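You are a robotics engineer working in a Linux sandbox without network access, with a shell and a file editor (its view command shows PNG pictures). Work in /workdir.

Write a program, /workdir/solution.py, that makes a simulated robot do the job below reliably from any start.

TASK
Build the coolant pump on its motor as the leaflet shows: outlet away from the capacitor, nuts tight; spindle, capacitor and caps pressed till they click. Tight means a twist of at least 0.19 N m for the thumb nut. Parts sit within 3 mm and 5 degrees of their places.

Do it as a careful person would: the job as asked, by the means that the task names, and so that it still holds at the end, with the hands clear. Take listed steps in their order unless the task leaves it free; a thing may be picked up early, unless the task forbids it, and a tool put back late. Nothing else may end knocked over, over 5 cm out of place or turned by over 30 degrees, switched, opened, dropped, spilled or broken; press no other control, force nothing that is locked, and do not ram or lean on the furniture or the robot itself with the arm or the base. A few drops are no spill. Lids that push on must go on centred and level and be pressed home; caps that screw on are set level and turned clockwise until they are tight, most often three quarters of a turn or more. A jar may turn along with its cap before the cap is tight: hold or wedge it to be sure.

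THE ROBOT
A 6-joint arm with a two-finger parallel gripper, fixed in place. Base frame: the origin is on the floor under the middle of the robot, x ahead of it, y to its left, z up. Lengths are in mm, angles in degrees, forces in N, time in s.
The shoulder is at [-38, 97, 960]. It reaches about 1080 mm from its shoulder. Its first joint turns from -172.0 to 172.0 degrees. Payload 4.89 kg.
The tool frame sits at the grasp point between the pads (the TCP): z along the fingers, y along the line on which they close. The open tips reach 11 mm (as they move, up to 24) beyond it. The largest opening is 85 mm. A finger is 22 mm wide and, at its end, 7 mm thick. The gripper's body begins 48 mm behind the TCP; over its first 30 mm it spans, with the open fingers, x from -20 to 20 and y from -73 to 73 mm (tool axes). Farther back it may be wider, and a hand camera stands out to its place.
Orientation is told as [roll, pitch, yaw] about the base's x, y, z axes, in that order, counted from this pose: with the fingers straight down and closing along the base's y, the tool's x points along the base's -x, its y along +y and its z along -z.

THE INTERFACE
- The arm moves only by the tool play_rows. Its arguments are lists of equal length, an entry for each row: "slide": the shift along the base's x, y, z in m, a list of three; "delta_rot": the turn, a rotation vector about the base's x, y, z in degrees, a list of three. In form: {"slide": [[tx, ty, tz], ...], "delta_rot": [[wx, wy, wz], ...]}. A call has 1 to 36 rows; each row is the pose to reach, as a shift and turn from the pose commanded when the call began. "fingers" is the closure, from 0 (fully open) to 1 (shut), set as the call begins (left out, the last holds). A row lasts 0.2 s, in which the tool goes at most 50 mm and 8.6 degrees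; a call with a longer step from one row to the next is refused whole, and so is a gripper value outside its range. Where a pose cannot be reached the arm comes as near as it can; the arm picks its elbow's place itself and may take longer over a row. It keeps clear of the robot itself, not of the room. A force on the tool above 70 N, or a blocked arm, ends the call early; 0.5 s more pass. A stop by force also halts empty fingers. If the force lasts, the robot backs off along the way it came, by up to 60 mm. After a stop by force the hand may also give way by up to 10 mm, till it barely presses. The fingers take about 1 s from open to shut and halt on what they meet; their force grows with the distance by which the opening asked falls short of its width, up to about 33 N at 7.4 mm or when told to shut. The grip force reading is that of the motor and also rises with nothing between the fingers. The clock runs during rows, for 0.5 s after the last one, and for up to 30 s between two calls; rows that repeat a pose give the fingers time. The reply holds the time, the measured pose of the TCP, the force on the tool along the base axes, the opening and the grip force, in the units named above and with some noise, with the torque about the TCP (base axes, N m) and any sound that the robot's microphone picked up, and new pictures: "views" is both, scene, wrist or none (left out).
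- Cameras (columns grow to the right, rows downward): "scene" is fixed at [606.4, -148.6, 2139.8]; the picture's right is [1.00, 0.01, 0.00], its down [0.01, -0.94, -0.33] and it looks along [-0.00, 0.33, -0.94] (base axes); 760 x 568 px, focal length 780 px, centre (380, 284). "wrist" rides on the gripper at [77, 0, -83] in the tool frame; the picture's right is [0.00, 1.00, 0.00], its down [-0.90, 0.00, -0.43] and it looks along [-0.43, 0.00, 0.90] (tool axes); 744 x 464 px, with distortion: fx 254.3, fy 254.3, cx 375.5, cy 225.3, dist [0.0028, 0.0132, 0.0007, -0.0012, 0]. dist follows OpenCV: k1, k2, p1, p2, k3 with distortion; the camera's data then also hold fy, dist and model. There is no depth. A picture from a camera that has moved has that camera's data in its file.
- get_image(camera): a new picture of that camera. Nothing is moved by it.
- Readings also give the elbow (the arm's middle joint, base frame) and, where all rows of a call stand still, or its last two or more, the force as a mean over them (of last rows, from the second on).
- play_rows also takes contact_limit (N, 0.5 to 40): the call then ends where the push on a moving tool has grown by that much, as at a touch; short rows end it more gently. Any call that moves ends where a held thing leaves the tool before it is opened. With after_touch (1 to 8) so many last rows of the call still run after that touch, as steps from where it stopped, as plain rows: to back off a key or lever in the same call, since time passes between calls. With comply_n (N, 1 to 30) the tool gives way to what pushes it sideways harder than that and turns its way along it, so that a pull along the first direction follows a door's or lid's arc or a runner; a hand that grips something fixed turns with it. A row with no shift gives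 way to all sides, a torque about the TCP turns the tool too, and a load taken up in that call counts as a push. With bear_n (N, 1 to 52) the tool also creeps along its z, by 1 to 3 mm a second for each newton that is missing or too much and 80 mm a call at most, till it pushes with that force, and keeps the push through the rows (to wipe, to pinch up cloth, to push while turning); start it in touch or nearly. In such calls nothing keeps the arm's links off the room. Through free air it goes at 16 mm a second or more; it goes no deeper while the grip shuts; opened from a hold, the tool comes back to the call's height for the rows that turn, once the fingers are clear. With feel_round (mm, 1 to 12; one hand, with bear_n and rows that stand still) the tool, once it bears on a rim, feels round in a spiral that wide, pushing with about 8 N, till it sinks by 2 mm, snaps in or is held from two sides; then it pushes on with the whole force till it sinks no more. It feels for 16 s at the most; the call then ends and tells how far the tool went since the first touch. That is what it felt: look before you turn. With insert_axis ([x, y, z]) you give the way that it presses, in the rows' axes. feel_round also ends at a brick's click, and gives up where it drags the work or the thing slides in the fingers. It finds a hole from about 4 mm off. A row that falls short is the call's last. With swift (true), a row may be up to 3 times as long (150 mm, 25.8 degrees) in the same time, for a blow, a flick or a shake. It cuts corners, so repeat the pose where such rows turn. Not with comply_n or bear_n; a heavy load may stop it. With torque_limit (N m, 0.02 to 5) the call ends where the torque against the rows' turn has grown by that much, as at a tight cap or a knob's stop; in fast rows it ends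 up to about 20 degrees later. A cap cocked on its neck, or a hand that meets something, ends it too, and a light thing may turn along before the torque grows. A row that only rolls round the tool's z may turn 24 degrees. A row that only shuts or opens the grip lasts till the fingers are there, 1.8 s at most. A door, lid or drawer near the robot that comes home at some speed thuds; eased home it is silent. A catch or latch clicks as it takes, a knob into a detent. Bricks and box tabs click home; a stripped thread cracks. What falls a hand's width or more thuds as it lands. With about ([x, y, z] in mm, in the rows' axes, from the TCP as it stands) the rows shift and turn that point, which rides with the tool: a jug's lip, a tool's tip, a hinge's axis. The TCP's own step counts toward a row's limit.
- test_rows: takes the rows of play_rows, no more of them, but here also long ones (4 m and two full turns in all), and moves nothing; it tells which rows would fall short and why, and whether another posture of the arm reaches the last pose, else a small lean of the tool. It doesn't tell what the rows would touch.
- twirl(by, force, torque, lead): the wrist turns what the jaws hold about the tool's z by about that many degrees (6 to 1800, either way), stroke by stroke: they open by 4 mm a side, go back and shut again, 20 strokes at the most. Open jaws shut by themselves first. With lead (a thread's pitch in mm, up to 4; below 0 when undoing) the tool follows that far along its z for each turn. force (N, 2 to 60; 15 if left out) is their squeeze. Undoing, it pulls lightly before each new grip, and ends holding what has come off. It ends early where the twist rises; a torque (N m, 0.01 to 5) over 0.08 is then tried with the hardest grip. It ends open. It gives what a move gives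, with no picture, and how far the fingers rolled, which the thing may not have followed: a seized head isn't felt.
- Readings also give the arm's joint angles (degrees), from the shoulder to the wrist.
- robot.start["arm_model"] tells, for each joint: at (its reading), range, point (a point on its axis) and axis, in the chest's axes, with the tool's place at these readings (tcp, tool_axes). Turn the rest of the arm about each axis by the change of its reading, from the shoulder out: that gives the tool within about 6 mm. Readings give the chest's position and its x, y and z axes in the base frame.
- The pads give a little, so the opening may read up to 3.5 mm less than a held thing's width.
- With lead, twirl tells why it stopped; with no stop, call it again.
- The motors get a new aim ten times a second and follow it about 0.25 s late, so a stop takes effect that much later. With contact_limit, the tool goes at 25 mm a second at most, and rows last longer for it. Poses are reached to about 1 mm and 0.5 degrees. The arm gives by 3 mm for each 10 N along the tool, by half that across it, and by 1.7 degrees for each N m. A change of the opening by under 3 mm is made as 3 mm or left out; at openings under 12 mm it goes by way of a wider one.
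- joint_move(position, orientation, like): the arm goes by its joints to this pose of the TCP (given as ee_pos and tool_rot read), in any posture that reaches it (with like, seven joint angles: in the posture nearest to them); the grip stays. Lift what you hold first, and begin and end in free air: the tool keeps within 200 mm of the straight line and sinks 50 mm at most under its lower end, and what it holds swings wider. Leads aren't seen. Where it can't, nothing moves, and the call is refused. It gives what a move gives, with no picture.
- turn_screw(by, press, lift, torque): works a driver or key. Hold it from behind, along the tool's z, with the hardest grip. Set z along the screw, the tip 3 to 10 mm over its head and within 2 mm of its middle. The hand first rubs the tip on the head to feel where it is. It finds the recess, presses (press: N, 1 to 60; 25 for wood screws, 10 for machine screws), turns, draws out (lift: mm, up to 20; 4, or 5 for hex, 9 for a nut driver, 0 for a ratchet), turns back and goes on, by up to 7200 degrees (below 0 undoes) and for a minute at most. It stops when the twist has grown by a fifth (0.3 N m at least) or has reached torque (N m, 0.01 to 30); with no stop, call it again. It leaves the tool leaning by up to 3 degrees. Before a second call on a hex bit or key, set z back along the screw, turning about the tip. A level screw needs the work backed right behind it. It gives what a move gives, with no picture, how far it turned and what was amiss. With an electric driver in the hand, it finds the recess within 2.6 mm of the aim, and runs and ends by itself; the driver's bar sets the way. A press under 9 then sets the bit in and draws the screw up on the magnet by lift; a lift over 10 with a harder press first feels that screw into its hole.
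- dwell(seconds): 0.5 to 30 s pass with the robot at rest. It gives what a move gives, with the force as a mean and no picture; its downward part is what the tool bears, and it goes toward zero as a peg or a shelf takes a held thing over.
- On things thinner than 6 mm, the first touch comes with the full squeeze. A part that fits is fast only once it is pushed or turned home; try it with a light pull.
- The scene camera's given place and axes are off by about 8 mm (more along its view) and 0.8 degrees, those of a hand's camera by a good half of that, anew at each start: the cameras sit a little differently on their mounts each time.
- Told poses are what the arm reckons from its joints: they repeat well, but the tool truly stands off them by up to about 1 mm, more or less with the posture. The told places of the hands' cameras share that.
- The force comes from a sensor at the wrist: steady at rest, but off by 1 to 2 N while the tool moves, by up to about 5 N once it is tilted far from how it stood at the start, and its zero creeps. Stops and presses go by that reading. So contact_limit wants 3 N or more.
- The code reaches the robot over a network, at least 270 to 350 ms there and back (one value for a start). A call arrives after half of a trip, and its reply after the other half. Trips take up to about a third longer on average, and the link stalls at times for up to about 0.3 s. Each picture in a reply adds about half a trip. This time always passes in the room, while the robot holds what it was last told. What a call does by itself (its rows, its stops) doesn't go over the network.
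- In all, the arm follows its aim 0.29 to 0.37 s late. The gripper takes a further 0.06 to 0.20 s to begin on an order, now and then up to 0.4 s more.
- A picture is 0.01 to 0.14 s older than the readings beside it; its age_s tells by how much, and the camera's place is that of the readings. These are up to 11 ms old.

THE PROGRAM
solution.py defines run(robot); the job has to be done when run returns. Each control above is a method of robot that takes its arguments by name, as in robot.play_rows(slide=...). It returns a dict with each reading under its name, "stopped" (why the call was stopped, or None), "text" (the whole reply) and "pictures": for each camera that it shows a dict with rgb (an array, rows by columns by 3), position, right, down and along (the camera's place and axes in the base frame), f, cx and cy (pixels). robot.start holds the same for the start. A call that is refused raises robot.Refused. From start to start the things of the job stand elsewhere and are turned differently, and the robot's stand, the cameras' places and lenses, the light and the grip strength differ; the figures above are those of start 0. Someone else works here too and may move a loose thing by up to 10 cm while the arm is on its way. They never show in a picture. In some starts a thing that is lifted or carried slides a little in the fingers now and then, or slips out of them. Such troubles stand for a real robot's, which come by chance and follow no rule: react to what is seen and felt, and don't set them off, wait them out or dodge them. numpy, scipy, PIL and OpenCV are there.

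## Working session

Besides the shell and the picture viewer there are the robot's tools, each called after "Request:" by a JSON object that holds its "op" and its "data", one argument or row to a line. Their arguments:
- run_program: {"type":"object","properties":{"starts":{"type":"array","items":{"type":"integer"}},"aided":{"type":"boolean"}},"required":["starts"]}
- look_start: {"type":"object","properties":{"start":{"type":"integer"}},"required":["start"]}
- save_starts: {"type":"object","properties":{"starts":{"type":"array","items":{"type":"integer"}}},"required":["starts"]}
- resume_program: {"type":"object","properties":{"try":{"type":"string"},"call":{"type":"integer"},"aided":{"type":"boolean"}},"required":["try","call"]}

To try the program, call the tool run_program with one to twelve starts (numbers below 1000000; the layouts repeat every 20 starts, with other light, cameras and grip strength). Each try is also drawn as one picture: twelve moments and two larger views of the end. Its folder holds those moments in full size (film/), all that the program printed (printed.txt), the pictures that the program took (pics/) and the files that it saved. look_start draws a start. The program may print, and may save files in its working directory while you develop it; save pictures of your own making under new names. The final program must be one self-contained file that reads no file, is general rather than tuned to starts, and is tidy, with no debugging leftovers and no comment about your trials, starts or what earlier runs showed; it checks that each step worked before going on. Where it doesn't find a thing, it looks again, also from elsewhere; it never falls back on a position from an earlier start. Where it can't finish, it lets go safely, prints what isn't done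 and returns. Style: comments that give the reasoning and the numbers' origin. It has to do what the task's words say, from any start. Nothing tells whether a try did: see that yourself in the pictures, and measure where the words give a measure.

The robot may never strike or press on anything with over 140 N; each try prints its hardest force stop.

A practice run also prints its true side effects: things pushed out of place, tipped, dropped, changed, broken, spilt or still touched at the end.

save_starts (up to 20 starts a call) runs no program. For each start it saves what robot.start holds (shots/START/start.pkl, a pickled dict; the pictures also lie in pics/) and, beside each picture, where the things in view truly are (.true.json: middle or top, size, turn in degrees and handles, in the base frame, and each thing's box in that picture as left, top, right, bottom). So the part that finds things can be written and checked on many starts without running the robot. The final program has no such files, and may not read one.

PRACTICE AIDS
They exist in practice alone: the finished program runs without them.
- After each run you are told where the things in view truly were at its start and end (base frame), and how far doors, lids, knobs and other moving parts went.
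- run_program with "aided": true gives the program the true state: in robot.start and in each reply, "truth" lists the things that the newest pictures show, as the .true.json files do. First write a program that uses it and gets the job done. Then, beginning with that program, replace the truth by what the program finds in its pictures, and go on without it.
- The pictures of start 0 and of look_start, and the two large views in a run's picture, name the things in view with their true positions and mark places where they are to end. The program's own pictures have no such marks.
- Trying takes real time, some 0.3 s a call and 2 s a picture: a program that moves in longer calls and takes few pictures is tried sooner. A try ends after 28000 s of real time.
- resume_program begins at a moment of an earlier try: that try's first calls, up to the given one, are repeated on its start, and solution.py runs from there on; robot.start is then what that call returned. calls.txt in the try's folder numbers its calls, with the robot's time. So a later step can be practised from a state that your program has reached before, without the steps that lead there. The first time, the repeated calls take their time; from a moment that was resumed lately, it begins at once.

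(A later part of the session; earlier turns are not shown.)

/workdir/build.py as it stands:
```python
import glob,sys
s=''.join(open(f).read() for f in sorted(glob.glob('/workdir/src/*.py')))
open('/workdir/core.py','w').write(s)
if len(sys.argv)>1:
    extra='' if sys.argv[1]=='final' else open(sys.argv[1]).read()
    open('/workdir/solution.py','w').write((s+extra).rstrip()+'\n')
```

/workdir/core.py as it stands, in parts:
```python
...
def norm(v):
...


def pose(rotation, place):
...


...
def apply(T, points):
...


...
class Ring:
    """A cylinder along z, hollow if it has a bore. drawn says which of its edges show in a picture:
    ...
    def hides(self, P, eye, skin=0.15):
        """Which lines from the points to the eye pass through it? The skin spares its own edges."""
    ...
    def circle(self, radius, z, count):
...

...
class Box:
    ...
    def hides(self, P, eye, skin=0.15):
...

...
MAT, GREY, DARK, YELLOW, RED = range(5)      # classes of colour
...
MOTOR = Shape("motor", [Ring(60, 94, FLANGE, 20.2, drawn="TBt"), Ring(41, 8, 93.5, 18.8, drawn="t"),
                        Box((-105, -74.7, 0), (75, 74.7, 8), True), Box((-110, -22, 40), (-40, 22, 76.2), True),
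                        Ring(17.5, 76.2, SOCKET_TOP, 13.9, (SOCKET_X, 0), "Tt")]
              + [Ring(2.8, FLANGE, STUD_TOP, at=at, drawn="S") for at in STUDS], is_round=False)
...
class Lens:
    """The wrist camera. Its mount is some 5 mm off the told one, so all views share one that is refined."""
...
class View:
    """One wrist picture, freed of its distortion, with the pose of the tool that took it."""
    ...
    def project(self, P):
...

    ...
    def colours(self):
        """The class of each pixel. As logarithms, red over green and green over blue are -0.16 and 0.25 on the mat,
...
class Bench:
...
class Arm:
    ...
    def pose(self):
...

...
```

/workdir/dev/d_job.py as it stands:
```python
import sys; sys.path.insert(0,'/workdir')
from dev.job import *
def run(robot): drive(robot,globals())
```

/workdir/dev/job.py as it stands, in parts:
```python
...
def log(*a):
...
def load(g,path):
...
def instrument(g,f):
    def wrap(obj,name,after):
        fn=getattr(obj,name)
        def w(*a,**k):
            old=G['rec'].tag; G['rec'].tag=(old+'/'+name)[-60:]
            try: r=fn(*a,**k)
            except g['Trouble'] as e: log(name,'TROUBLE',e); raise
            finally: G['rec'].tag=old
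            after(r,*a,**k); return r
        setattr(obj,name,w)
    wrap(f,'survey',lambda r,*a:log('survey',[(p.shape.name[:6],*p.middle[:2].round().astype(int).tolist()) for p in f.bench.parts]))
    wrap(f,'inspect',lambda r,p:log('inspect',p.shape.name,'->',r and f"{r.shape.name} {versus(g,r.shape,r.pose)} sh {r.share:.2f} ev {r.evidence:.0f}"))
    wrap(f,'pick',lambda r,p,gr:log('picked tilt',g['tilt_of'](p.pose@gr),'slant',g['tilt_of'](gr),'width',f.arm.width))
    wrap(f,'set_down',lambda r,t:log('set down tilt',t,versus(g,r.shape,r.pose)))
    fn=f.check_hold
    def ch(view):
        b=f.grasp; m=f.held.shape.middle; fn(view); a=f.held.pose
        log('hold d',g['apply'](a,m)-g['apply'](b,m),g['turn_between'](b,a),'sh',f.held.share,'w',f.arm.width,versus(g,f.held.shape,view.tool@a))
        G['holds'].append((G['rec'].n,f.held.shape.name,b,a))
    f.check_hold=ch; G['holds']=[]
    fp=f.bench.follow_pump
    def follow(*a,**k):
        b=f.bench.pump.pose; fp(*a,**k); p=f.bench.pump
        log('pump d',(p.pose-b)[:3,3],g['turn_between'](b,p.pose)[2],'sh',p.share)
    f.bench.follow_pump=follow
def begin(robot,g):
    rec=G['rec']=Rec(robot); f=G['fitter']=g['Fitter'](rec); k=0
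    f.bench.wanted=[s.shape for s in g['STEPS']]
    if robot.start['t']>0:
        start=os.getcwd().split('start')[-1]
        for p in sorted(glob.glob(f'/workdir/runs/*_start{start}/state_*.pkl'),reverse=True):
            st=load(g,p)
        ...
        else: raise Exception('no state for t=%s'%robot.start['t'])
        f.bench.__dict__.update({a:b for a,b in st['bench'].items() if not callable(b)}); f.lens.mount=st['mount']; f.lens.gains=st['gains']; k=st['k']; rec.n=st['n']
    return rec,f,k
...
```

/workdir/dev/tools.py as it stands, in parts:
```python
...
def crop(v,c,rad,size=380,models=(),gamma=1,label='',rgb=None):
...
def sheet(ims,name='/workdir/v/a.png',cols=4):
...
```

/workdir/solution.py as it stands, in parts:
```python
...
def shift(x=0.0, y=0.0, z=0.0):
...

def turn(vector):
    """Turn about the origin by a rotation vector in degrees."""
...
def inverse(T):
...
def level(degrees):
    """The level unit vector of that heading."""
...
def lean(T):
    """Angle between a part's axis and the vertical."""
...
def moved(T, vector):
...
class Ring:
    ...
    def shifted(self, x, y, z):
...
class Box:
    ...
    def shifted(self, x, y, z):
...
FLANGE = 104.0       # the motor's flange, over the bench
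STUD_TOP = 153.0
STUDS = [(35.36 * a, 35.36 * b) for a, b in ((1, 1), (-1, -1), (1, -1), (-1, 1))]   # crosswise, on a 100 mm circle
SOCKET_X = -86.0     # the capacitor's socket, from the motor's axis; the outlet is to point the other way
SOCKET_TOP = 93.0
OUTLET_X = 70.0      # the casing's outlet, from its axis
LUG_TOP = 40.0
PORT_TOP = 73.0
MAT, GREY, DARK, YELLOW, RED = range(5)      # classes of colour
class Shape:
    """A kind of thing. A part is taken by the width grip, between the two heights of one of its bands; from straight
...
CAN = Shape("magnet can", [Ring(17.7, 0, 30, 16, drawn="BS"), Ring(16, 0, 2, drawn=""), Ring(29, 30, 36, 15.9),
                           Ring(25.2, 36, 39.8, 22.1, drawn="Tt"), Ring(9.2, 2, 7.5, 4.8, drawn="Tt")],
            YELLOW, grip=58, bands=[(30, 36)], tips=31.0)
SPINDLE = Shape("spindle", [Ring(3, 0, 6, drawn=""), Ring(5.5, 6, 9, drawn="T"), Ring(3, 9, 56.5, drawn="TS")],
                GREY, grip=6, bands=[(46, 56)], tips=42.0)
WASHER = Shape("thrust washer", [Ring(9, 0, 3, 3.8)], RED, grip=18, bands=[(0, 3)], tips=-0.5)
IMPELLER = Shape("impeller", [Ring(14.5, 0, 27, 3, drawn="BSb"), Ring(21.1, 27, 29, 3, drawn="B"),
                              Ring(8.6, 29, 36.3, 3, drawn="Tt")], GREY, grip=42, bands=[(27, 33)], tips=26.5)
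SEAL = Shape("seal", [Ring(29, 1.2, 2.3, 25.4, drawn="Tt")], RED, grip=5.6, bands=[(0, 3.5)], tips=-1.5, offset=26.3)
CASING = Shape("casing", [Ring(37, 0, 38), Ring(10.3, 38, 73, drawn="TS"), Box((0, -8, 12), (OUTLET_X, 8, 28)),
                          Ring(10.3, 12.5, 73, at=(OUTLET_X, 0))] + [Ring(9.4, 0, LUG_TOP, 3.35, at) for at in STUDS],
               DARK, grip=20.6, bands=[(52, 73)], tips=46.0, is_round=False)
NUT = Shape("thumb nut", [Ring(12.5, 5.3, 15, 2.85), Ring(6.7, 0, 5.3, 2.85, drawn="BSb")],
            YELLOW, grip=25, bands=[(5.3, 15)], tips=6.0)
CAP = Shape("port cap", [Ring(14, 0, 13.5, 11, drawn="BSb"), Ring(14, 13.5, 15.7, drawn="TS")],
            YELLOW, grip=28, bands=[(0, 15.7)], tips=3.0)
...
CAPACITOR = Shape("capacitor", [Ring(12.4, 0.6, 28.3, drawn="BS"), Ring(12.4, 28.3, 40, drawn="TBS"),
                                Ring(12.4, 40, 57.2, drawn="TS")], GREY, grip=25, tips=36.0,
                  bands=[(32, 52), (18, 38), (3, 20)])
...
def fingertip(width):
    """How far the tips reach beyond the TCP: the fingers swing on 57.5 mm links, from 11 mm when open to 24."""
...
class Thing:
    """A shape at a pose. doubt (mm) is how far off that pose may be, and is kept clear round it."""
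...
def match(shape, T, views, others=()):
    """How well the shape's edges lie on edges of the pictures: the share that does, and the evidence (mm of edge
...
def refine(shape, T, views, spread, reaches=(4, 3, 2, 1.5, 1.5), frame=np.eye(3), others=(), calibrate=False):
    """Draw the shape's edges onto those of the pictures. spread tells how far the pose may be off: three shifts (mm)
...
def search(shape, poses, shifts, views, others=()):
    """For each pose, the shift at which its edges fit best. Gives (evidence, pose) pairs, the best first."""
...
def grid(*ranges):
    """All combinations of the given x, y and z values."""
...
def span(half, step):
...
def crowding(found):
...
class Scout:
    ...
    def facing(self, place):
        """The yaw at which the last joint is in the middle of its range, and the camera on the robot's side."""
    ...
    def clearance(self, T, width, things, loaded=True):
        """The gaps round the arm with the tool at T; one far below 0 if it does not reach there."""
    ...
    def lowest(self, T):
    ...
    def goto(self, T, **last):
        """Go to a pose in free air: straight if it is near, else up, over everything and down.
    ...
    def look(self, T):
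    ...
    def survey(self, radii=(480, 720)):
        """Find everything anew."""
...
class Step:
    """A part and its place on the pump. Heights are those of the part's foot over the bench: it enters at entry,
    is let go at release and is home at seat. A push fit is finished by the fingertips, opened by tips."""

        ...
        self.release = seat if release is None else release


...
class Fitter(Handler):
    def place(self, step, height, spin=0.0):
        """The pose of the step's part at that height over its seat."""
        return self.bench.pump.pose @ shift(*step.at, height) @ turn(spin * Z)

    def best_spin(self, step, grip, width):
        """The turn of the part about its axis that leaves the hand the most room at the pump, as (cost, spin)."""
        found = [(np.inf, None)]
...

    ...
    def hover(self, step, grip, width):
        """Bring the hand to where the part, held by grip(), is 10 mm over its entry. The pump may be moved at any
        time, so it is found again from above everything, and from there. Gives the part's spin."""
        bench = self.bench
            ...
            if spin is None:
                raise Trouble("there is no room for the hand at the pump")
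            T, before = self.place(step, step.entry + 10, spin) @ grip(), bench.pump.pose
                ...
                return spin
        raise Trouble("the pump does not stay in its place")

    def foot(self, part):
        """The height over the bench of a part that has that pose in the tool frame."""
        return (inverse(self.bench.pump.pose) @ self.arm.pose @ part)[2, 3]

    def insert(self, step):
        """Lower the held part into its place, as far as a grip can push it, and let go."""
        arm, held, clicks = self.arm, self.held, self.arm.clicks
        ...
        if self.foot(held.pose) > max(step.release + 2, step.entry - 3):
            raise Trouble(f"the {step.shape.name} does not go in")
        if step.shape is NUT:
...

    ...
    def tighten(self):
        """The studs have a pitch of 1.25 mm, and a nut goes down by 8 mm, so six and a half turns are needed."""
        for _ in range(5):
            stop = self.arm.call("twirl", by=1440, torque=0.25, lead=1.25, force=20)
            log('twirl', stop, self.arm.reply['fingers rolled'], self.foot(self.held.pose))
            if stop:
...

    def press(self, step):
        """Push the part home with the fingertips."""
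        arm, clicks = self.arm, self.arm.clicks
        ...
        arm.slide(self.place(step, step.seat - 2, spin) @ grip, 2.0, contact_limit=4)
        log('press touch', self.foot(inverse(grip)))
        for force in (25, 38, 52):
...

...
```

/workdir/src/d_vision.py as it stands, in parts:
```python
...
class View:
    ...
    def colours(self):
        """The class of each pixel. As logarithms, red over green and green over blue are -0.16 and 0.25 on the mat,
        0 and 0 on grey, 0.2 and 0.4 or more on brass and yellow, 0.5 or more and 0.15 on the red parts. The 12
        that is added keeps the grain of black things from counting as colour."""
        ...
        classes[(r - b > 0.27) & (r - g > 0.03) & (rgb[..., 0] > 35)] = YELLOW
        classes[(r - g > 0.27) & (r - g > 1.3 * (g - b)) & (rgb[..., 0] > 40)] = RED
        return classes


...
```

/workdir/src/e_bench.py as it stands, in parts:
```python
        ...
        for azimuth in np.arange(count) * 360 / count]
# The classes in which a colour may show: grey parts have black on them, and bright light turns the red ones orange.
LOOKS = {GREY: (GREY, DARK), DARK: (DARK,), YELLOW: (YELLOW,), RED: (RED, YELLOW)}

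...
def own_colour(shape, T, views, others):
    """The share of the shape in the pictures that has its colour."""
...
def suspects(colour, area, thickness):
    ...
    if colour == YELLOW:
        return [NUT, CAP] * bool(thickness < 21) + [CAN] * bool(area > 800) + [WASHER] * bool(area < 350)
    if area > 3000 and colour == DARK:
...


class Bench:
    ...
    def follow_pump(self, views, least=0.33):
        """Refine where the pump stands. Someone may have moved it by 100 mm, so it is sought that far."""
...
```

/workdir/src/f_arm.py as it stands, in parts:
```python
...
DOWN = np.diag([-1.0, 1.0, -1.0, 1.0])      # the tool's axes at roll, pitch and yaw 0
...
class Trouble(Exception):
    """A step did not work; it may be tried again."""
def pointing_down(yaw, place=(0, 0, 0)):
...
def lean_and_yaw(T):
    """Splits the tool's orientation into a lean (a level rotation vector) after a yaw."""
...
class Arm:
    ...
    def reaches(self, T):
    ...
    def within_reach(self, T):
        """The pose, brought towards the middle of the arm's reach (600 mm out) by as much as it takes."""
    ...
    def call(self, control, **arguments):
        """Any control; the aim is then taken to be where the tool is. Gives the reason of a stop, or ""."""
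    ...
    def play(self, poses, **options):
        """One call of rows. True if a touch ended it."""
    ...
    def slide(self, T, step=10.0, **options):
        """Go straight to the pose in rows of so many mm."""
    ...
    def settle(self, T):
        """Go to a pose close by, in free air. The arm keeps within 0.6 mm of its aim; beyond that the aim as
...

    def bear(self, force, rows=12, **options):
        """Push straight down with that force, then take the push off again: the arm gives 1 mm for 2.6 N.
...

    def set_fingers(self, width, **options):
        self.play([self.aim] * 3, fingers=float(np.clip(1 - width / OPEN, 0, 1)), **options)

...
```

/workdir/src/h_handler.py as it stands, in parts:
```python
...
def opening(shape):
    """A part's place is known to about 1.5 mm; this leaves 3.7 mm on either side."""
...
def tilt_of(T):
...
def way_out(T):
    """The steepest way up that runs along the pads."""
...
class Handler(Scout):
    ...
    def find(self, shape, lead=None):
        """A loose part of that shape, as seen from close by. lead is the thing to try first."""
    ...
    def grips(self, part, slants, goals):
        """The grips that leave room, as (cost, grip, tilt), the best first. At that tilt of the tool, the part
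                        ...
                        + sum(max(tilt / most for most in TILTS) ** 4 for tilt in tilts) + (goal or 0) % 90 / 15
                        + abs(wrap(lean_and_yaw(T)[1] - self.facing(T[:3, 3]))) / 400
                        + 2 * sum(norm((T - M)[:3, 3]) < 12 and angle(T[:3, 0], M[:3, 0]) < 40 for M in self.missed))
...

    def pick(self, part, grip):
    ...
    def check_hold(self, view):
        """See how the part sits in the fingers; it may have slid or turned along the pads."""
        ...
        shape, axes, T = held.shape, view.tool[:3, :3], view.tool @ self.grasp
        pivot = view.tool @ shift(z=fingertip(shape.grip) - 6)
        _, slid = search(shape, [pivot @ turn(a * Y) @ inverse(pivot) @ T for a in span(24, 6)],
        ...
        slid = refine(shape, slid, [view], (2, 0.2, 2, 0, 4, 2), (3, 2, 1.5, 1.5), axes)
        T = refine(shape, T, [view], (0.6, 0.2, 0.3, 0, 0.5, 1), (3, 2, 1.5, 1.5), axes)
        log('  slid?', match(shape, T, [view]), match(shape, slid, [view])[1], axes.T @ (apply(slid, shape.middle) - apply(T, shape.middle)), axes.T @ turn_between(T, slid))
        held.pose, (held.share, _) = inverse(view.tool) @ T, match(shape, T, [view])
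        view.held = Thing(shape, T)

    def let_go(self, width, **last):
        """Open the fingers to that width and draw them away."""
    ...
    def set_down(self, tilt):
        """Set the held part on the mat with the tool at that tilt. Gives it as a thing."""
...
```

```bash
cd /workdir; cat > dev/show.py <<'E'
from dev.tools import *
from dev import job
import core,glob
np.set_printoptions(precision=2,suppress=True,linewidth=160)
def openrun(d):
    S=pickle.load(open(f'runs/{d}/shots.pkl','rb')); L=pickle.load(open(f'runs/{d}/lens.pkl','rb'))
    lens=Lens(S[0][2]['pictures']['wrist']); lens.mount=L['mount']; lens.gains=L['gains']
    return {c:r for _,c,r in S},lens,L
def state(d,k):
    st=job.load(vars(core),f'runs/{d}/state_{k}.pkl'); b=Bench(); b.__dict__.update(st['bench']); return b,st
def logged(d,word): return [(int(l[1:].split()[0]),l) for l in open(f'runs/{d}/log.txt') if l[0]=='[' and word in l]
E
cat > t0.py <<'E'
from dev.show import *
ims=[]
for n in (0,1,2,3,5,7):
    d=f'025_start{n}'; R,lens,L=openrun(d); b,st=state(d,6)
    c=max(c for c in R if c<=st['n']); v=View(R[c],lens); ims.append(crop(v,apply(b.pump.pose,(0,0,112)),50,200,label=f'{n} {c}'))
for n in (0,1,2,3,5,7):
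    d=f'025_start{n}'; R,lens,L=openrun(d); b,st=state(d,6)
    c=max(R); v=View(R[c],lens); ims.append(crop(v,apply(b.pump.pose,(0,0,112)),130,200,[(MOTOR.solids,b.pump.pose)][:0],label=f'{n} {c}'))
for n in (0,1,2,3,5,7):
    d=f'025_start{n}'; R,lens,L=openrun(d); b,st=state(d,3)
    c=max(c for c in R if c<=st['n']); v=View(R[c],lens); ims.append(crop(v,apply(b.pump.pose,(0,0,100)),40,200,label=f'{n} {c}'))
sheet(ims,cols=6)
E
python3 t0.py
```

```text
(no output)
```

View /workdir/v/a.png

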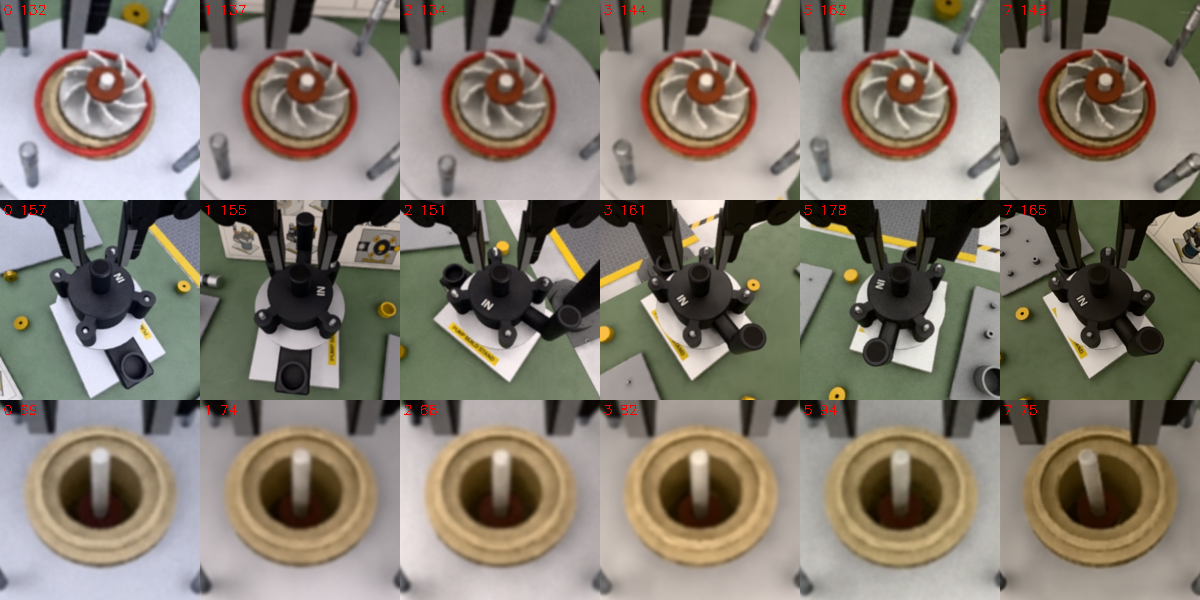

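```bash
cd /workdir; cat > t0.py <<'E'
from dev.show import *
ims=[]
d=f'025_start7'; R,lens,L=openrun(d); b,st=state(d,4)
for c in [c for c in R if 34<c<130 and norm((View(R[c],lens).tool[:3,3]-b.pump.pose[:3,3])[:2])<30 and R[c]['ee_pos'][2]<945]:
    v=View(R[c],lens); ims.append(crop(v,apply(b.pump.pose,(0,0,112)),42,240,[([Ring(3,133,134.3,drawn='T'),Ring(29,109,110,drawn='T')],b.pump.pose)],label=f'{c}'))
sheet(ims[:15],cols=5)
E
python3 t0.py; grep -A12 "state 2" runs/025_start7/log.txt | cut -c1-170 | tail -9; grep -h "slid" runs/025_start*/log.txt | awk '{gsub(/[()\[\]]/," "); printf "%.2f %.0f | ", $4, $6-$5} END {print ""}'
```

```text
[64 284] picked tilt 0.00 slant 0.00 width 18.00
[65 289]   slid? (0.65 28.63) 30.06 [-0.9  0.   1.2] [-0.  -1.3  0. ]
[65 289] hold d [-0.3 -0.   0.1] [ 0.   0.1 -0. ] sh 0.65 w 18.00 at [536.2 547.1 915.4] err [ 0.2  1.1 -0.6] lean 0/0
[65 289] pump d [-0.2  0.5 -0. ] 0.11 sh 0.59
[67 293]   slid? (0.60 23.01) 14.31 [ 0.2 -0.   0.9] [  0. -10.   0.]
[67 293] hold d [-0.3 -0.   0.1] [ 0.   0.2 -0. ] sh 0.60 w 18.00 at [536.3 546.8 885.7] err [ 0.3  0.8 -0.3] lean 0/0
[67 293] pump d [ 0.3 -0.2 -0. ] -0.07 sh 0.59
[71 300] touch True 135.13 [ 0.5 -0.3  0.5] off [-0.2 -0.5]
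[72 320] bear 9 {'feel_round': 4}  [ 0.7 -0.5  7.2] 18.00 1
0.50 -145 | 0.51 -189 | 0.51 5 | 0.34 26 | 0.31 28 | 0.51 6 | 0.54 -9 | 0.58 -14 | 0.59 -3 | 0.60 -1 | 0.42 -7 | 0.50 0 | 0.57 -11 | 0.57 10 | 0.56 -14 | 0.81 -0 | 0.76 -1 | 0.75 -1 | 0.70 -3 | 0.72 1 | 0.72 2 | 0.50 -76 | 0.51 -84 | 0.52 -91 | 0.37 6 | 0.41 4 | 0.54 3 | 0.52 -7 | 0.51 -3 | 0.48 1 | 0.54 -2 | 0.42 -15 | 0.54 -16 | 0.50 -4 | 0.51 -1 | 0.50 -4 | 0.79 2 | 0.72 1 | 0.74 0 | 0.54 -352 | 0.58 7 | 0.58 4 | 0.50 -90 | 0.47 -69 | 0.49 -62 | 0.31 17 | 0.28 34 | 0.54 2 | 0.50 11 | 0.50 10 | 0.48 12 | 0.56 -6 | 0.44 -2 | 0.54 -26 | 0.51 8 | 0.49 11 | 0.51 10 | 0.80 -1 | 0.69 2 | 0.74 1 | 0.68 -599 | 0.68 -726 | 0.66 -2 | 0.52 -195 | 0.46 -146 | 0.50 -0 | 0.38 11 | 0.39 18 | 0.53 -4 | 0.53 -5 | 0.51 -4 | 0.50 -8 | 0.60 5 | 0.48 1 | 0.57 -10 | 0.52 -2 | 0.53 -5 | 0.54 6 | 0.80 -1 | 0.74 -1 | 0.76 -2 | 0.70 -536 | 0.70 -621 | 0.69 -615 | 0.52 1 | 0.47 -205 | 0.50 -74 | 0.47 -185 | 0.48 -45 | 0.43 10 | 0.35 26 | 0.62 2 | 0.50 3 | 0.49 8 | 0.50 2 | 0.58 1 | 0.44 -10 | 0.55 -10 | 0.51 -6 | 0.50 8 | 0.51 5 | 0.81 1 | 0.74 -2 | 0.77 1 | 0.65 -401 | 0.62 -531 | 0.62 1 | 0.56 3 | 0.57 -1 | 0.54 4 | 0.35 -6 | 0.35 -4 | 0.61 -0 | 0.63 2 | 0.65 1 | 0.60 -9 | 0.64 0 | 0.54 1 | 0.62 4 | 0.66 -0 | 0.65 1 | 0.62 2 | 0.80 -12 | 0.79 -7 | 0.78 -7 | 0.69 4 | 0.68 0 | 0.69 2 | 
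```

View /workdir/v/a.png

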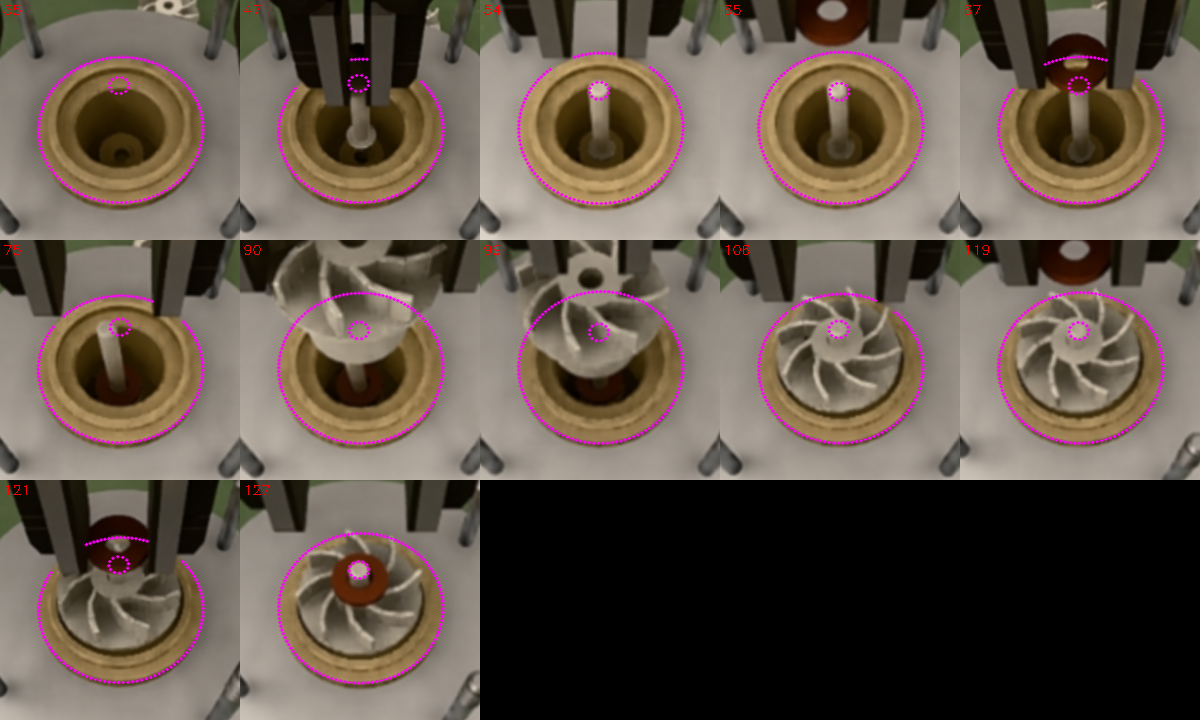

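```bash
cd /workdir
cat > t0.py <<'E'
from dev.show import *
for n in (0,1,2,3,5,7):
    d=f'025_start{n}'; R,lens,L=openrun(d); out=[]
    for k in (2,3):
        b,st=state(d,k); c=max(c for c in R if c<=st['n']); v=View(R[c],lens)
        P=apply(b.pump.pose,Ring(1,0,1).circle(7.2,89.5,24)[0]); b2,_=state(d,2); P=P[~b2.pump.hides(P,v.eye)]
        u,w=v.project(P).round().astype(int).T; out.append((len(P),np.median(v.image[w,u]*lens.gains,0).round(),np.bincount(v.colours[w,u],minlength=5)))
    print(n,out)
E
python3 t0.py
```

```text
0 [(20, array([48., 41., 27.], dtype=float32), array([ 0,  0,  0, 20,  0])), (20, array([33., 11.,  8.], dtype=float32), array([ 0,  0, 16,  0,  4]))]
1 [(21, array([41., 33., 16.], dtype=float32), array([ 0,  0,  1, 20,  0])), (20, array([34., 13.,  3.], dtype=float32), array([ 0,  0, 11,  9,  0]))]
2 [(20, array([60., 50., 31.], dtype=float32), array([ 0,  0,  0, 20,  0])), (20, array([43., 18.,  8.], dtype=float32), array([ 0,  0,  0, 15,  5]))]
3 [(20, array([49., 39., 17.], dtype=float32), array([ 0,  0,  0, 20,  0])), (20, array([39., 17.,  3.], dtype=float32), array([ 0,  0,  0, 20,  0]))]
5 [(20, array([47., 38., 17.], dtype=float32), array([ 0,  0,  0, 20,  0])), (20, array([32., 13.,  2.], dtype=float32), array([ 0,  0, 19,  1,  0]))]
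7 [(21, array([55., 43., 14.], dtype=float32), array([ 0,  0,  0, 21,  0])), (20, array([37., 15.,  2.], dtype=float32), array([ 0,  1,  4, 15,  0]))]
```

```bash
cd /workdir; python3 - <<'E'
p='src/d_vision.py'; s=open(p).read()
s=s.replace("""        classes[(r - g > 0.27) & (r - g > 1.3 * (g - b)) & (rgb[..., 0] > 40)] = RED
""","""        classes[(r - g > np.clip(1.3 * (g - b), 0.27, 0.42)) & (rgb[..., 0] > 24)] = RED
""")
s=s.replace("0.5 or more and 0.15 on the red parts","0.5 or more and 0.15 to 0.6 on the red parts")
open(p,'w').write(s)
E
python3 build.py; python3 t0.py | cut -c1-200; python3 -m dev.close_test >/dev/null; grep -v STOCK v/close.txt | sed 's/ *tilt.*col//' | awk '{$NF="";print}' | grep -v "^casing\|^spindle\|^capac\|^impel" | tr -s ' ' | tr '\n' ';' | sed 's/magnet //g; s/thrust //g; s/thumb //g; s/port //g'
```

```text
0 [(20, array([48., 41., 27.], dtype=float32), array([ 0,  0,  0, 20,  0])), (20, array([33., 11.,  8.], dtype=float32), array([ 0,  0,  0,  0, 20]))]
1 [(21, array([41., 33., 16.], dtype=float32), array([ 0,  0,  1, 20,  0])), (20, array([34., 13.,  3.], dtype=float32), array([ 0,  0,  0,  4, 16]))]
2 [(20, array([60., 50., 31.], dtype=float32), array([ 0,  0,  0, 20,  0])), (20, array([43., 18.,  8.], dtype=float32), array([ 0,  0,  0,  4, 16]))]
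3 [(20, array([49., 39., 17.], dtype=float32), array([ 0,  0,  0, 20,  0])), (20, array([39., 17.,  3.], dtype=float32), array([ 0,  0,  0,  5, 15]))]
5 [(20, array([47., 38., 17.], dtype=float32), array([ 0,  0,  0, 20,  0])), (20, array([32., 13.,  2.], dtype=float32), array([ 0,  0,  2,  1, 17]))]
7 [(21, array([55., 43., 14.], dtype=float32), array([ 0,  0,  0, 21,  0])), (20, array([37., 15.,  2.], dtype=float32), array([ 0,  1,  0,  1, 18]))]
can 3 [ 0 0 2 97 0] ;can 5 [ 0 1 0 97 0] ;can 8 [ 0 0 5 94 0] ;can 9 [ 0 1 0 97 0] ;can 11 [ 0 0 3 96 0] ;can 13 [ 0 0 5 94 0] ;can 14 [ 0 1 2 96 0] ;can 15 [ 0 2 3 94 0] ;cap 0 [ 0 0 0 100 0] ;cap 1 [ 0 0 0 100 0] ;cap 2 [ 0 0 0 100 0] ;cap 3 [ 0 0 0 100 0] ;cap 4 [ 0 0 0 99 0] ;cap 5 [ 0 0 0 100 0] ;cap 6 [ 0 0 0 100 0] ;cap 7 [ 0 0 0 100 0] ;cap 8 [ 0 0 0 100 0] ;cap 9 [ 0 0 0 100 0] ;cap 10 [ 0 0 0 100 0] ;cap 11 [ 0 0 0 100 0] ;cap 13 [ 0 0 0 100 0] ;cap 14 [ 0 0 0 100 0] ;cap 14 [ 0 0 0 100 0] ;cap 18 [ 0 0 0 100 0] ;seal 0 [ 0 73 0 0 25] ;seal 1 [ 0 69 3 0 25] ;seal 5 [ 0 69 4 0 25] ;seal 8 [ 0 67 6 0 26] ;seal 9 [ 0 73 0 0 26] ;seal 10 [ 0 74 0 0 24] ;seal 13 [ 0 65 8 0 25] ;washer 0 [ 0 7 0 2 89] ;washer 1 [ 0 6 0 2 90] ;washer 4 [ 0 6 0 0 92] ;washer 5 [ 0 6 0 1 90] ;washer 7 [ 0 5 1 0 91] ;washer 8 [ 0 6 1 0 91] ;washer 9 [ 0 7 0 1 90] ;washer 11 [ 0 6 0 1 90] ;washer 13 [ 0 6 0 1 91] ;washer 15 [ 0 6 1 1 90] ;washer 16 [ 0 6 1 2 89] ;washer 17 [ 0 6 0 1 90] ;washer 19 [ 0 6 1 2 90] ;nut 0 [ 0 0 7 91 0] ;nut 2 [ 0 0 2 97 0] ;nut 3 [ 0 6 1 91 0] ;nut 3 [ 0 4 1 93 0] ;nut 5 [ 0 0 7 92 0] ;nut 6 [ 0 1 4 93 0] ;nut 7 [ 0 0 8 91 0] ;nut 8 [ 0 0 4 95 0] ;nut 9 [ 0 0 2 97 0] ;nut 11 [ 0 0 6 92 0] ;nut 13 [ 0 0 7 91 0] ;nut 14 [ 0 0 3 96 0] ;nut 15 [ 0 0 3 96 0] ;nut 15 [ 0 0 3 96 0] ;nut 17 [ 0 0 3 96 0] ;nut 18 [ 0 2 5 91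 0] ;nut 19 [ 0 3 2 93 0] ;
```

```bash
cd /workdir; python3 - <<'E'
p='src/e_bench.py'; s=open(p).read()
s=s.replace("# The classes in which a colour may show: grey parts have black on them, and bright light turns the red ones orange.\n","# The classes in which a part of each colour may show: grey parts have black on them too.\n").replace("RED: (RED, YELLOW)","RED: (RED,)")
s=s.replace(" + [WASHER] * bool(area < 350)","")
open(p,'w').write(s)
p='src/f_arm.py'; s=open(p).read()
a=s.index("    def bear("); b=s.index("    def set_fingers(")
s=s[:a]+'''    def bear(self, force):
        """Push along the tool, which points down, with that force; then take the push off again, for which the arm
        needs 1 mm for each 2.6 N."""
        still = [[0, 0, 0]] * 18
        stop = self.call("play_rows", slide=still, delta_rot=still, bear_n=force)
        log('bear', force, stop[:60], self.force, self.width, self.clicks)
        self.slide(moved(self.aim, (0 if stop else force / 2.6) * Z), 5.0)
        self.aim = self.pose

'''+s[b:]
open(p,'w').write(s)
p='src/h_handler.py'; s=open(p).read()
a=s.index("        pivot = view.tool"); b=s.index("        T = refine(shape, T, [view], (0.6")
s=s[:a]+s[b:]
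a=s.index("        log('  slid?'"); b=s.index("        held.pose, (held.share")
s=s[:a]+s[b:]
s=s.replace('''                        + abs(wrap(lean_and_yaw(T)[1]''','''                        + 2 * max(0.5 - room.min(), 0) + abs(wrap(lean_and_yaw(T)[1]''')
open(p,'w').write(s)
E
cat > src/i_job.py <<'E'
# ---------------------------------------------------------------------------
# The job
# ---------------------------------------------------------------------------

class Step:
    """A part and its place on the pump. Heights are those of the part's foot over the bench: it enters at entry,
    is let go at release and is home at seat. A push fit is finished by the fingertips, opened by tips."""

    def __init__(self, shape, entry, seat, at=(0, 0), release=None, tips=None, clicks=False):
        self.shape, self.entry, self.seat, self.at, self.tips, self.clicks = shape, entry, seat, at, tips, clicks
        self.release = seat if release is None else release


SPINDLE_TOP = 134.3
# The leaflet's order. The first washer and the seal are let go where the fingers can follow no farther, and fall
# into place; a nut rests on the top of its stud.
STEPS = ([Step(CAN, FLANGE, 74.0),
          Step(SPINDLE, 83.4, 77.4, tips=0, clicks=True),
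          Step(WASHER, SPINDLE_TOP, 86.5, release=117.0),
          Step(IMPELLER, SPINDLE_TOP, 89.5, tips=11),
          Step(WASHER, SPINDLE_TOP, 125.8),
          Step(SEAL, SPINDLE_TOP, 110.0, release=128.5),
          Step(CASING, STUD_TOP, FLANGE + 0.5, tips=0)]
         + [Step(NUT, STUD_TOP, FLANGE + LUG_TOP, at, release=152.0) for at in STUDS]
         + [Step(CAP, FLANGE + PORT_TOP, 163.5, (x, 0), tips=0, clicks=True) for x in (0, OUTLET_X)]
         + [Step(CAPACITOR, SOCKET_TOP, 76.0, (SOCKET_X, 0), tips=0, clicks=True)])
# Where a part is offered again when it meets the rim. The fits have 0.7 to 1 mm of play.
PECKS = [0 * X] + [radius * level(a) for radius, turns in ((1.0, (0, 180, 90, 270)), (1.7, range(45, 405, 60)))
                   for a in turns]


class Fitter(Handler):
    def __init__(self, robot):
        super().__init__(robot)
        self.bench.wanted = [step.shape for step in STEPS]
        self.built = MOTOR          # the pump with the parts that are done
        self.fast = False           # whether the step's part has clicked, been pressed home or been tightened

    def expect(self, step, height):
        """Reckon with the step's part on the pump, at that height; None takes it off again."""
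        solids = [] if height is None else [solid.shifted(*step.at, height) for solid in step.shape.solids]
        self.bench.pump.shape = Shape("pump", self.built.solids + solids, is_round=False)

    def place(self, step, height, spin=0.0):
        """The pose of the step's part at that height over its seat."""
        return self.bench.pump.pose @ shift(*step.at, height) @ turn(spin * Z)

    def foot(self, part):
        """The height over the bench of a part that has that pose in the tool frame."""
        return (inverse(self.bench.pump.pose) @ self.arm.pose @ part)[2, 3]

    def best_spin(self, step, grip, width, things):
        """The turn of the part about its axis that leaves the hand the most room at the pump, as (cost, spin)."""
        found = [(np.inf, None)]
        for spin in range(0, 360, 15) if step.shape.is_round or not width else (0,):
            low, high = (self.place(step, z, spin) @ grip for z in (step.release + 3, step.entry + 60))
            room = self.clearance(low, width, things, loaded=False)
            if room.min() > 0 and self.arm.reaches(high):
                away = abs(wrap(lean_and_yaw(low)[1] - self.facing(low[:3, 3])))
                found.append((crowding(room) + away / 400, spin))
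        return min(found, key=lambda entry: entry[0])

    def direct_grip(self, step, part):
        """The best grip with which the part can go straight to the pump, as (cost, grip). The two long parts can
        be fitted with a slanted one."""
        found = self.grips(part, span(55, 5) if part.shape in (SPINDLE, CAPACITOR) else (0,), (None,))
        return min([(cost + self.best_spin(step, grip, opening(part.shape), self.bench.others(part))[0], grip)
                    for cost, grip, _ in found[:6]], key=lambda entry: entry[0], default=(np.inf, None))

    def fetch(self, step):
        """Get the part into the hand so that it can be fitted. One that lies on its side, upside down, cramped or
        at the end of the arm's reach is first set down better, turned by a right angle at a time."""
        part = None
        for moves in range(5):
            part = self.find(step.shape, part)
            cost, grip = self.direct_grip(step, part)
            # A grip costs about 1 for each thing that the fingers come close to, and 3 for a slant.
            found = []
            for goals in ((0, 12), (90, 100), (180,)) if cost > 4.5 + 2 * moves else ():
                if goals[0] < lean(part.pose) + 45:
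                    found += [(c + goals[0] / 18, *rest) for c, *rest in self.grips(part, span(180, 5), goals)[:1]]
            found.append((cost - 3, grip, None))
            cost, grip, tilt = min(found, key=lambda entry: entry[0])
            if cost == np.inf:
                raise Trouble(f"there is no way to take hold of the {step.shape.name}")
            self.pick(part, grip)
            if tilt is None:
                return
            part = self.set_down(tilt)
        raise Trouble(f"the {step.shape.name} could not be set upright")

    def hover(self, step, grip, width):
        """Bring the hand to where the part, held by grip(), is 10 mm over its entry. The pump may be moved at any
        time, so it is found again from above everything, and from there. Gives the part's spin."""
        bench = self.bench
        for _ in range(6):
            _, spin = self.best_spin(step, grip(), width, bench.others(bench.pump) + [Thing(self.built, bench.pump.pose, 1)])
            if spin is None:
                raise Trouble("there is no room for the hand at the pump")
            T, before = self.place(step, step.entry + 10, spin) @ grip(), bench.pump.pose
            near = norm((T - self.arm.aim)[:2, 3]) < 60
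            view = self.look(T if near else moved(T, max(self.ceiling - self.lowest(T), 30) * Z))
            if self.held:
                self.check_hold(view)
            bench.follow_pump([view])
            if near and norm((bench.pump.pose - before)[:3, 3]) < 3:
                return spin
        raise Trouble("the pump does not stay in its place")

    def insert(self, step):
        """Lower the held part into its place, as far as a grip can push it, and let go."""
        arm, held, clicks = self.arm, self.held, self.arm.clicks
        spin = self.hover(step, lambda: inverse(held.pose), opening(step.shape))
        # The pads hold about 20 N along the part, and the arm gives 1 mm for each 2.6 N.
        push = 4 if step.tips is None else 14
        inside = max(step.entry - 3.5, step.release + 0.7)
        for peck in PECKS:
            arm.settle(moved(self.place(step, step.entry + 4, spin), peck) @ inverse(held.pose))
            for height, row in ((max(step.entry - 4, step.release), 1.0), (step.release, 2.0)):
                beyond = push / 2.6 * (height > step.seat + 8 or step.release == step.seat)
                touched = arm.slide(moved(arm.aim, (height - beyond - self.foot(held.pose)) * Z), row, contact_limit=push)
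                log('lower', touched, self.foot(held.pose), arm.force, 'off', (inverse(self.place(step, 0)) @ arm.pose @ held.pose)[:2, 3], arm.clicks - clicks)
                if touched:
                    break
            if self.foot(held.pose) < inside:
                break
        else:
            raise Trouble(f"the {step.shape.name} does not go in")
        self.fast = arm.clicks > clicks if step.clicks else step.tips is None
        self.expect(step, step.seat if step.tips is None else self.foot(held.pose))
        if step.shape is NUT:
            self.tighten(step)
        if step.shape is SEAL:
            arm.slide(moved(arm.aim, 0.7 * Z))
        self.let_go(max(arm.width, opening(step.shape) - 2))

    def tighten(self, step):
        """The studs have a pitch of 1.25 mm, and a nut goes down by 8 mm, so six and a half turns are needed."""
        self.fast = False
        for _ in range(5):
            stop = self.arm.call("twirl", by=1440, torque=0.25, lead=1.25, force=20)
            log('twirl', stop, self.arm.reply['fingers rolled'], self.foot(self.held.pose), self.arm.reply['moment'])
            if stop:
                self.fast = "rose to the torque" in stop
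                break

    def press(self, step):
        """Push the part home with the fingertips."""
        arm, clicks = self.arm, self.arm.clicks
        grip = shift(z=step.shape.height + fingertip(step.tips)) @ DOWN
        arm.set_fingers(step.tips)
        spin = self.hover(step, lambda: grip, step.tips)
        arm.slide(self.place(step, step.seat - 2, spin) @ grip, 2.0, contact_limit=4)
        log('press touch', self.foot(inverse(grip)))
        for force in (25, 38, 52, 52):
            arm.bear(force)
            arm.slide(moved(arm.aim, -12 * Z), 1.0, contact_limit=4)
            log('pressed', force, self.foot(inverse(grip)), arm.width, arm.clicks - clicks)
            home = self.foot(inverse(grip)) < step.seat + 1.5
            self.fast = arm.clicks > clicks or home and (force == 52 or not step.clicks)
            if self.fast:
                break
        self.expect(step, self.foot(inverse(grip)))
        # Under the push, open tips may have closed in on the spindle.
        self.let_go(step.tips and 20)

    def centre_seal(self):
        """The seal is as wide as the can's flange under it, so closing the fingers on both, along the pump's
        two axes, slides it off the lip on which it has caught."""
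        arm = self.arm
        arm.set_fingers(CAN.grip + 16)
        for spin in (0, 90):
            low = [self.bench.pump.pose @ shift(z=FLANGE + 3 + fingertip(CAN.grip)) @ turn((spin + half) * Z) @ DOWN
                   for half in (0, 180)]
            T = min(low, key=lambda T: abs(wrap(lean_and_yaw(T)[1] - self.facing(T[:3, 3]))))
            self.goto(moved(T, 55 * Z))
            if arm.slide(T, 3.0, contact_limit=4):
                raise Trouble("the fingers met something beside the seal")
            arm.set_fingers(CAN.grip - 1)
            self.let_go(CAN.grip + 16)

    def locate(self, step):
        """The step's part as two pictures show it on the pump, from the side and from above; None if it is not there."""
        bench, shape = self.bench, step.shape
        for _ in range(3):
            top = apply(self.place(step, max(step.entry + shape.height, bench.pump.shape.height) + 45), 0 * Z)
            yaw = lean_and_yaw(self.arm.aim)[1] if tilt_of(self.arm.aim) < 10 else self.facing(top)
            views = [self.look(self.arm.within_reach(pointing_down(yaw, top) @ shift(*offset)))
                     for offset in ((0, 20, 0), (-70, -20, 0))]
            before = bench.pump.pose
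            bench.follow_pump(views)
            if norm((bench.pump.pose - before)[:3, 3]) < 3:
                break
        others = [Thing(self.built, bench.pump.pose)]
        poses = [self.place(step, z) for z in np.arange(step.seat, step.entry + 4, 3.0)]
        aside = span(8 if shape is SEAL else 2, 1)
        fits = [refine(shape, T, views, (1, 1, 2, 2, 2, 1), (3, 2, 1.5, 1.5), others=others)
                for _, T in search(shape, poses, grid(aside, aside, span(1, 1)), views, others)[:3]]
        part = Thing(shape, max(fits, key=lambda T: match(shape, T, views, others)[1]))
        part.share, colour = match(shape, part.pose, views, others)[0], own_colour(shape, part.pose, views, ())
        log('locate', (inverse(self.place(step, step.seat)) @ part.pose)[:3, 3], lean(part.pose), part.share, colour)
        there = part.share > 0.35 and colour > 0.45
        self.expect(step, part.pose[2, 3] - bench.pump.pose[2, 3] if there else None)
        return part if there else None

    def finish(self, step, part):
        """Do what the part on the pump still needs. True if that is nothing."""
        off = (inverse(self.place(step, step.seat)) @ part.pose)[:3, 3]
        if self.fast and norm(off[:2]) < 2.2 and abs(off[2]) < 2.5 and lean(part.pose) < 4:
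            return True
        if step.shape is SEAL:
            self.centre_seal()
        elif step.tips is not None:
            self.press(step)
        else:
            raise RuntimeError('not in place')
        return False

    def recover(self, step):
        """Get clear of whatever has gone wrong, and look at everything again."""
        arm = self.arm
        if self.held and not -4.5 < arm.width - self.held.shape.grip < 2.5:
            self.held = None
        if not self.held:
            arm.set_fingers(arm.width + 4)
        arm.slide(moved(arm.aim, max(self.ceiling - self.lowest(arm.aim), 0) * way_out(arm.aim)), 6.0)
        self.survey()

    def do(self, step):
        offered, troubles = False, 0
        for _ in range(16):
            try:
                if self.held:
                    offered = True
                    self.insert(step)
                elif offered and (part := self.locate(step)):
                    if self.finish(step, part):
                        self.expect(step, step.seat)
                        self.built = self.bench.pump.shape
                        self.bench.wanted.remove(step.shape)
                        return
                else:
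                    offered = False
                    self.fetch(step)
            except Trouble as trouble:
                print(f"{step.shape.name}: {trouble}")
                troubles += 1
                if troubles > 3:
                    raise
                self.recover(step)
        raise Trouble(f"the {step.shape.name} does not come into its place")


E
python3 - <<'E'
p='/workdir/dev/job.py'; s=open(p).read()
s=s.replace("k=st['k']; rec.n=st['n']","k=st['k']; rec.n=st['n']; f.built=f.bench.pump.shape")
s=s.replace("    fn=f.check_hold","    wrap(f,'recover',lambda r,*a:log('recovered')); wrap(f,'insert',lambda r,*a:None); wrap(f,'centre_seal',lambda r:log('centred'))\n    fn=f.check_hold")
open(p,'w').write(s)
E
python3 build.py dev/d_job.py; python3 -c "import solution"; python3 -m pyflakes solution.py 2>&1 | head
```

```text
python3.13: No module named pyflakes
```

```bash
cd /workdir; python3 - <<'E'
p='src/i_job.py'; s=open(p).read()
s=s.replace("""                beyond = push / 2.6 * (height > step.seat + 8 or step.release == step.seat)
                touched = arm.slide(moved(arm.aim, (height - beyond - self.foot(held.pose)) * Z), row, contact_limit=push)
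""","""                way = height - push / 2.6 - (inverse(self.bench.pump.pose) @ arm.aim @ held.pose)[2, 3]
                touched = way < -0.1 and arm.slide(moved(arm.aim, way * Z), row, contact_limit=push)
""")
open(p,'w').write(s)
E
python3 build.py dev/d_job.py; python3 -c "import solution"
```

```text
(no output)
```

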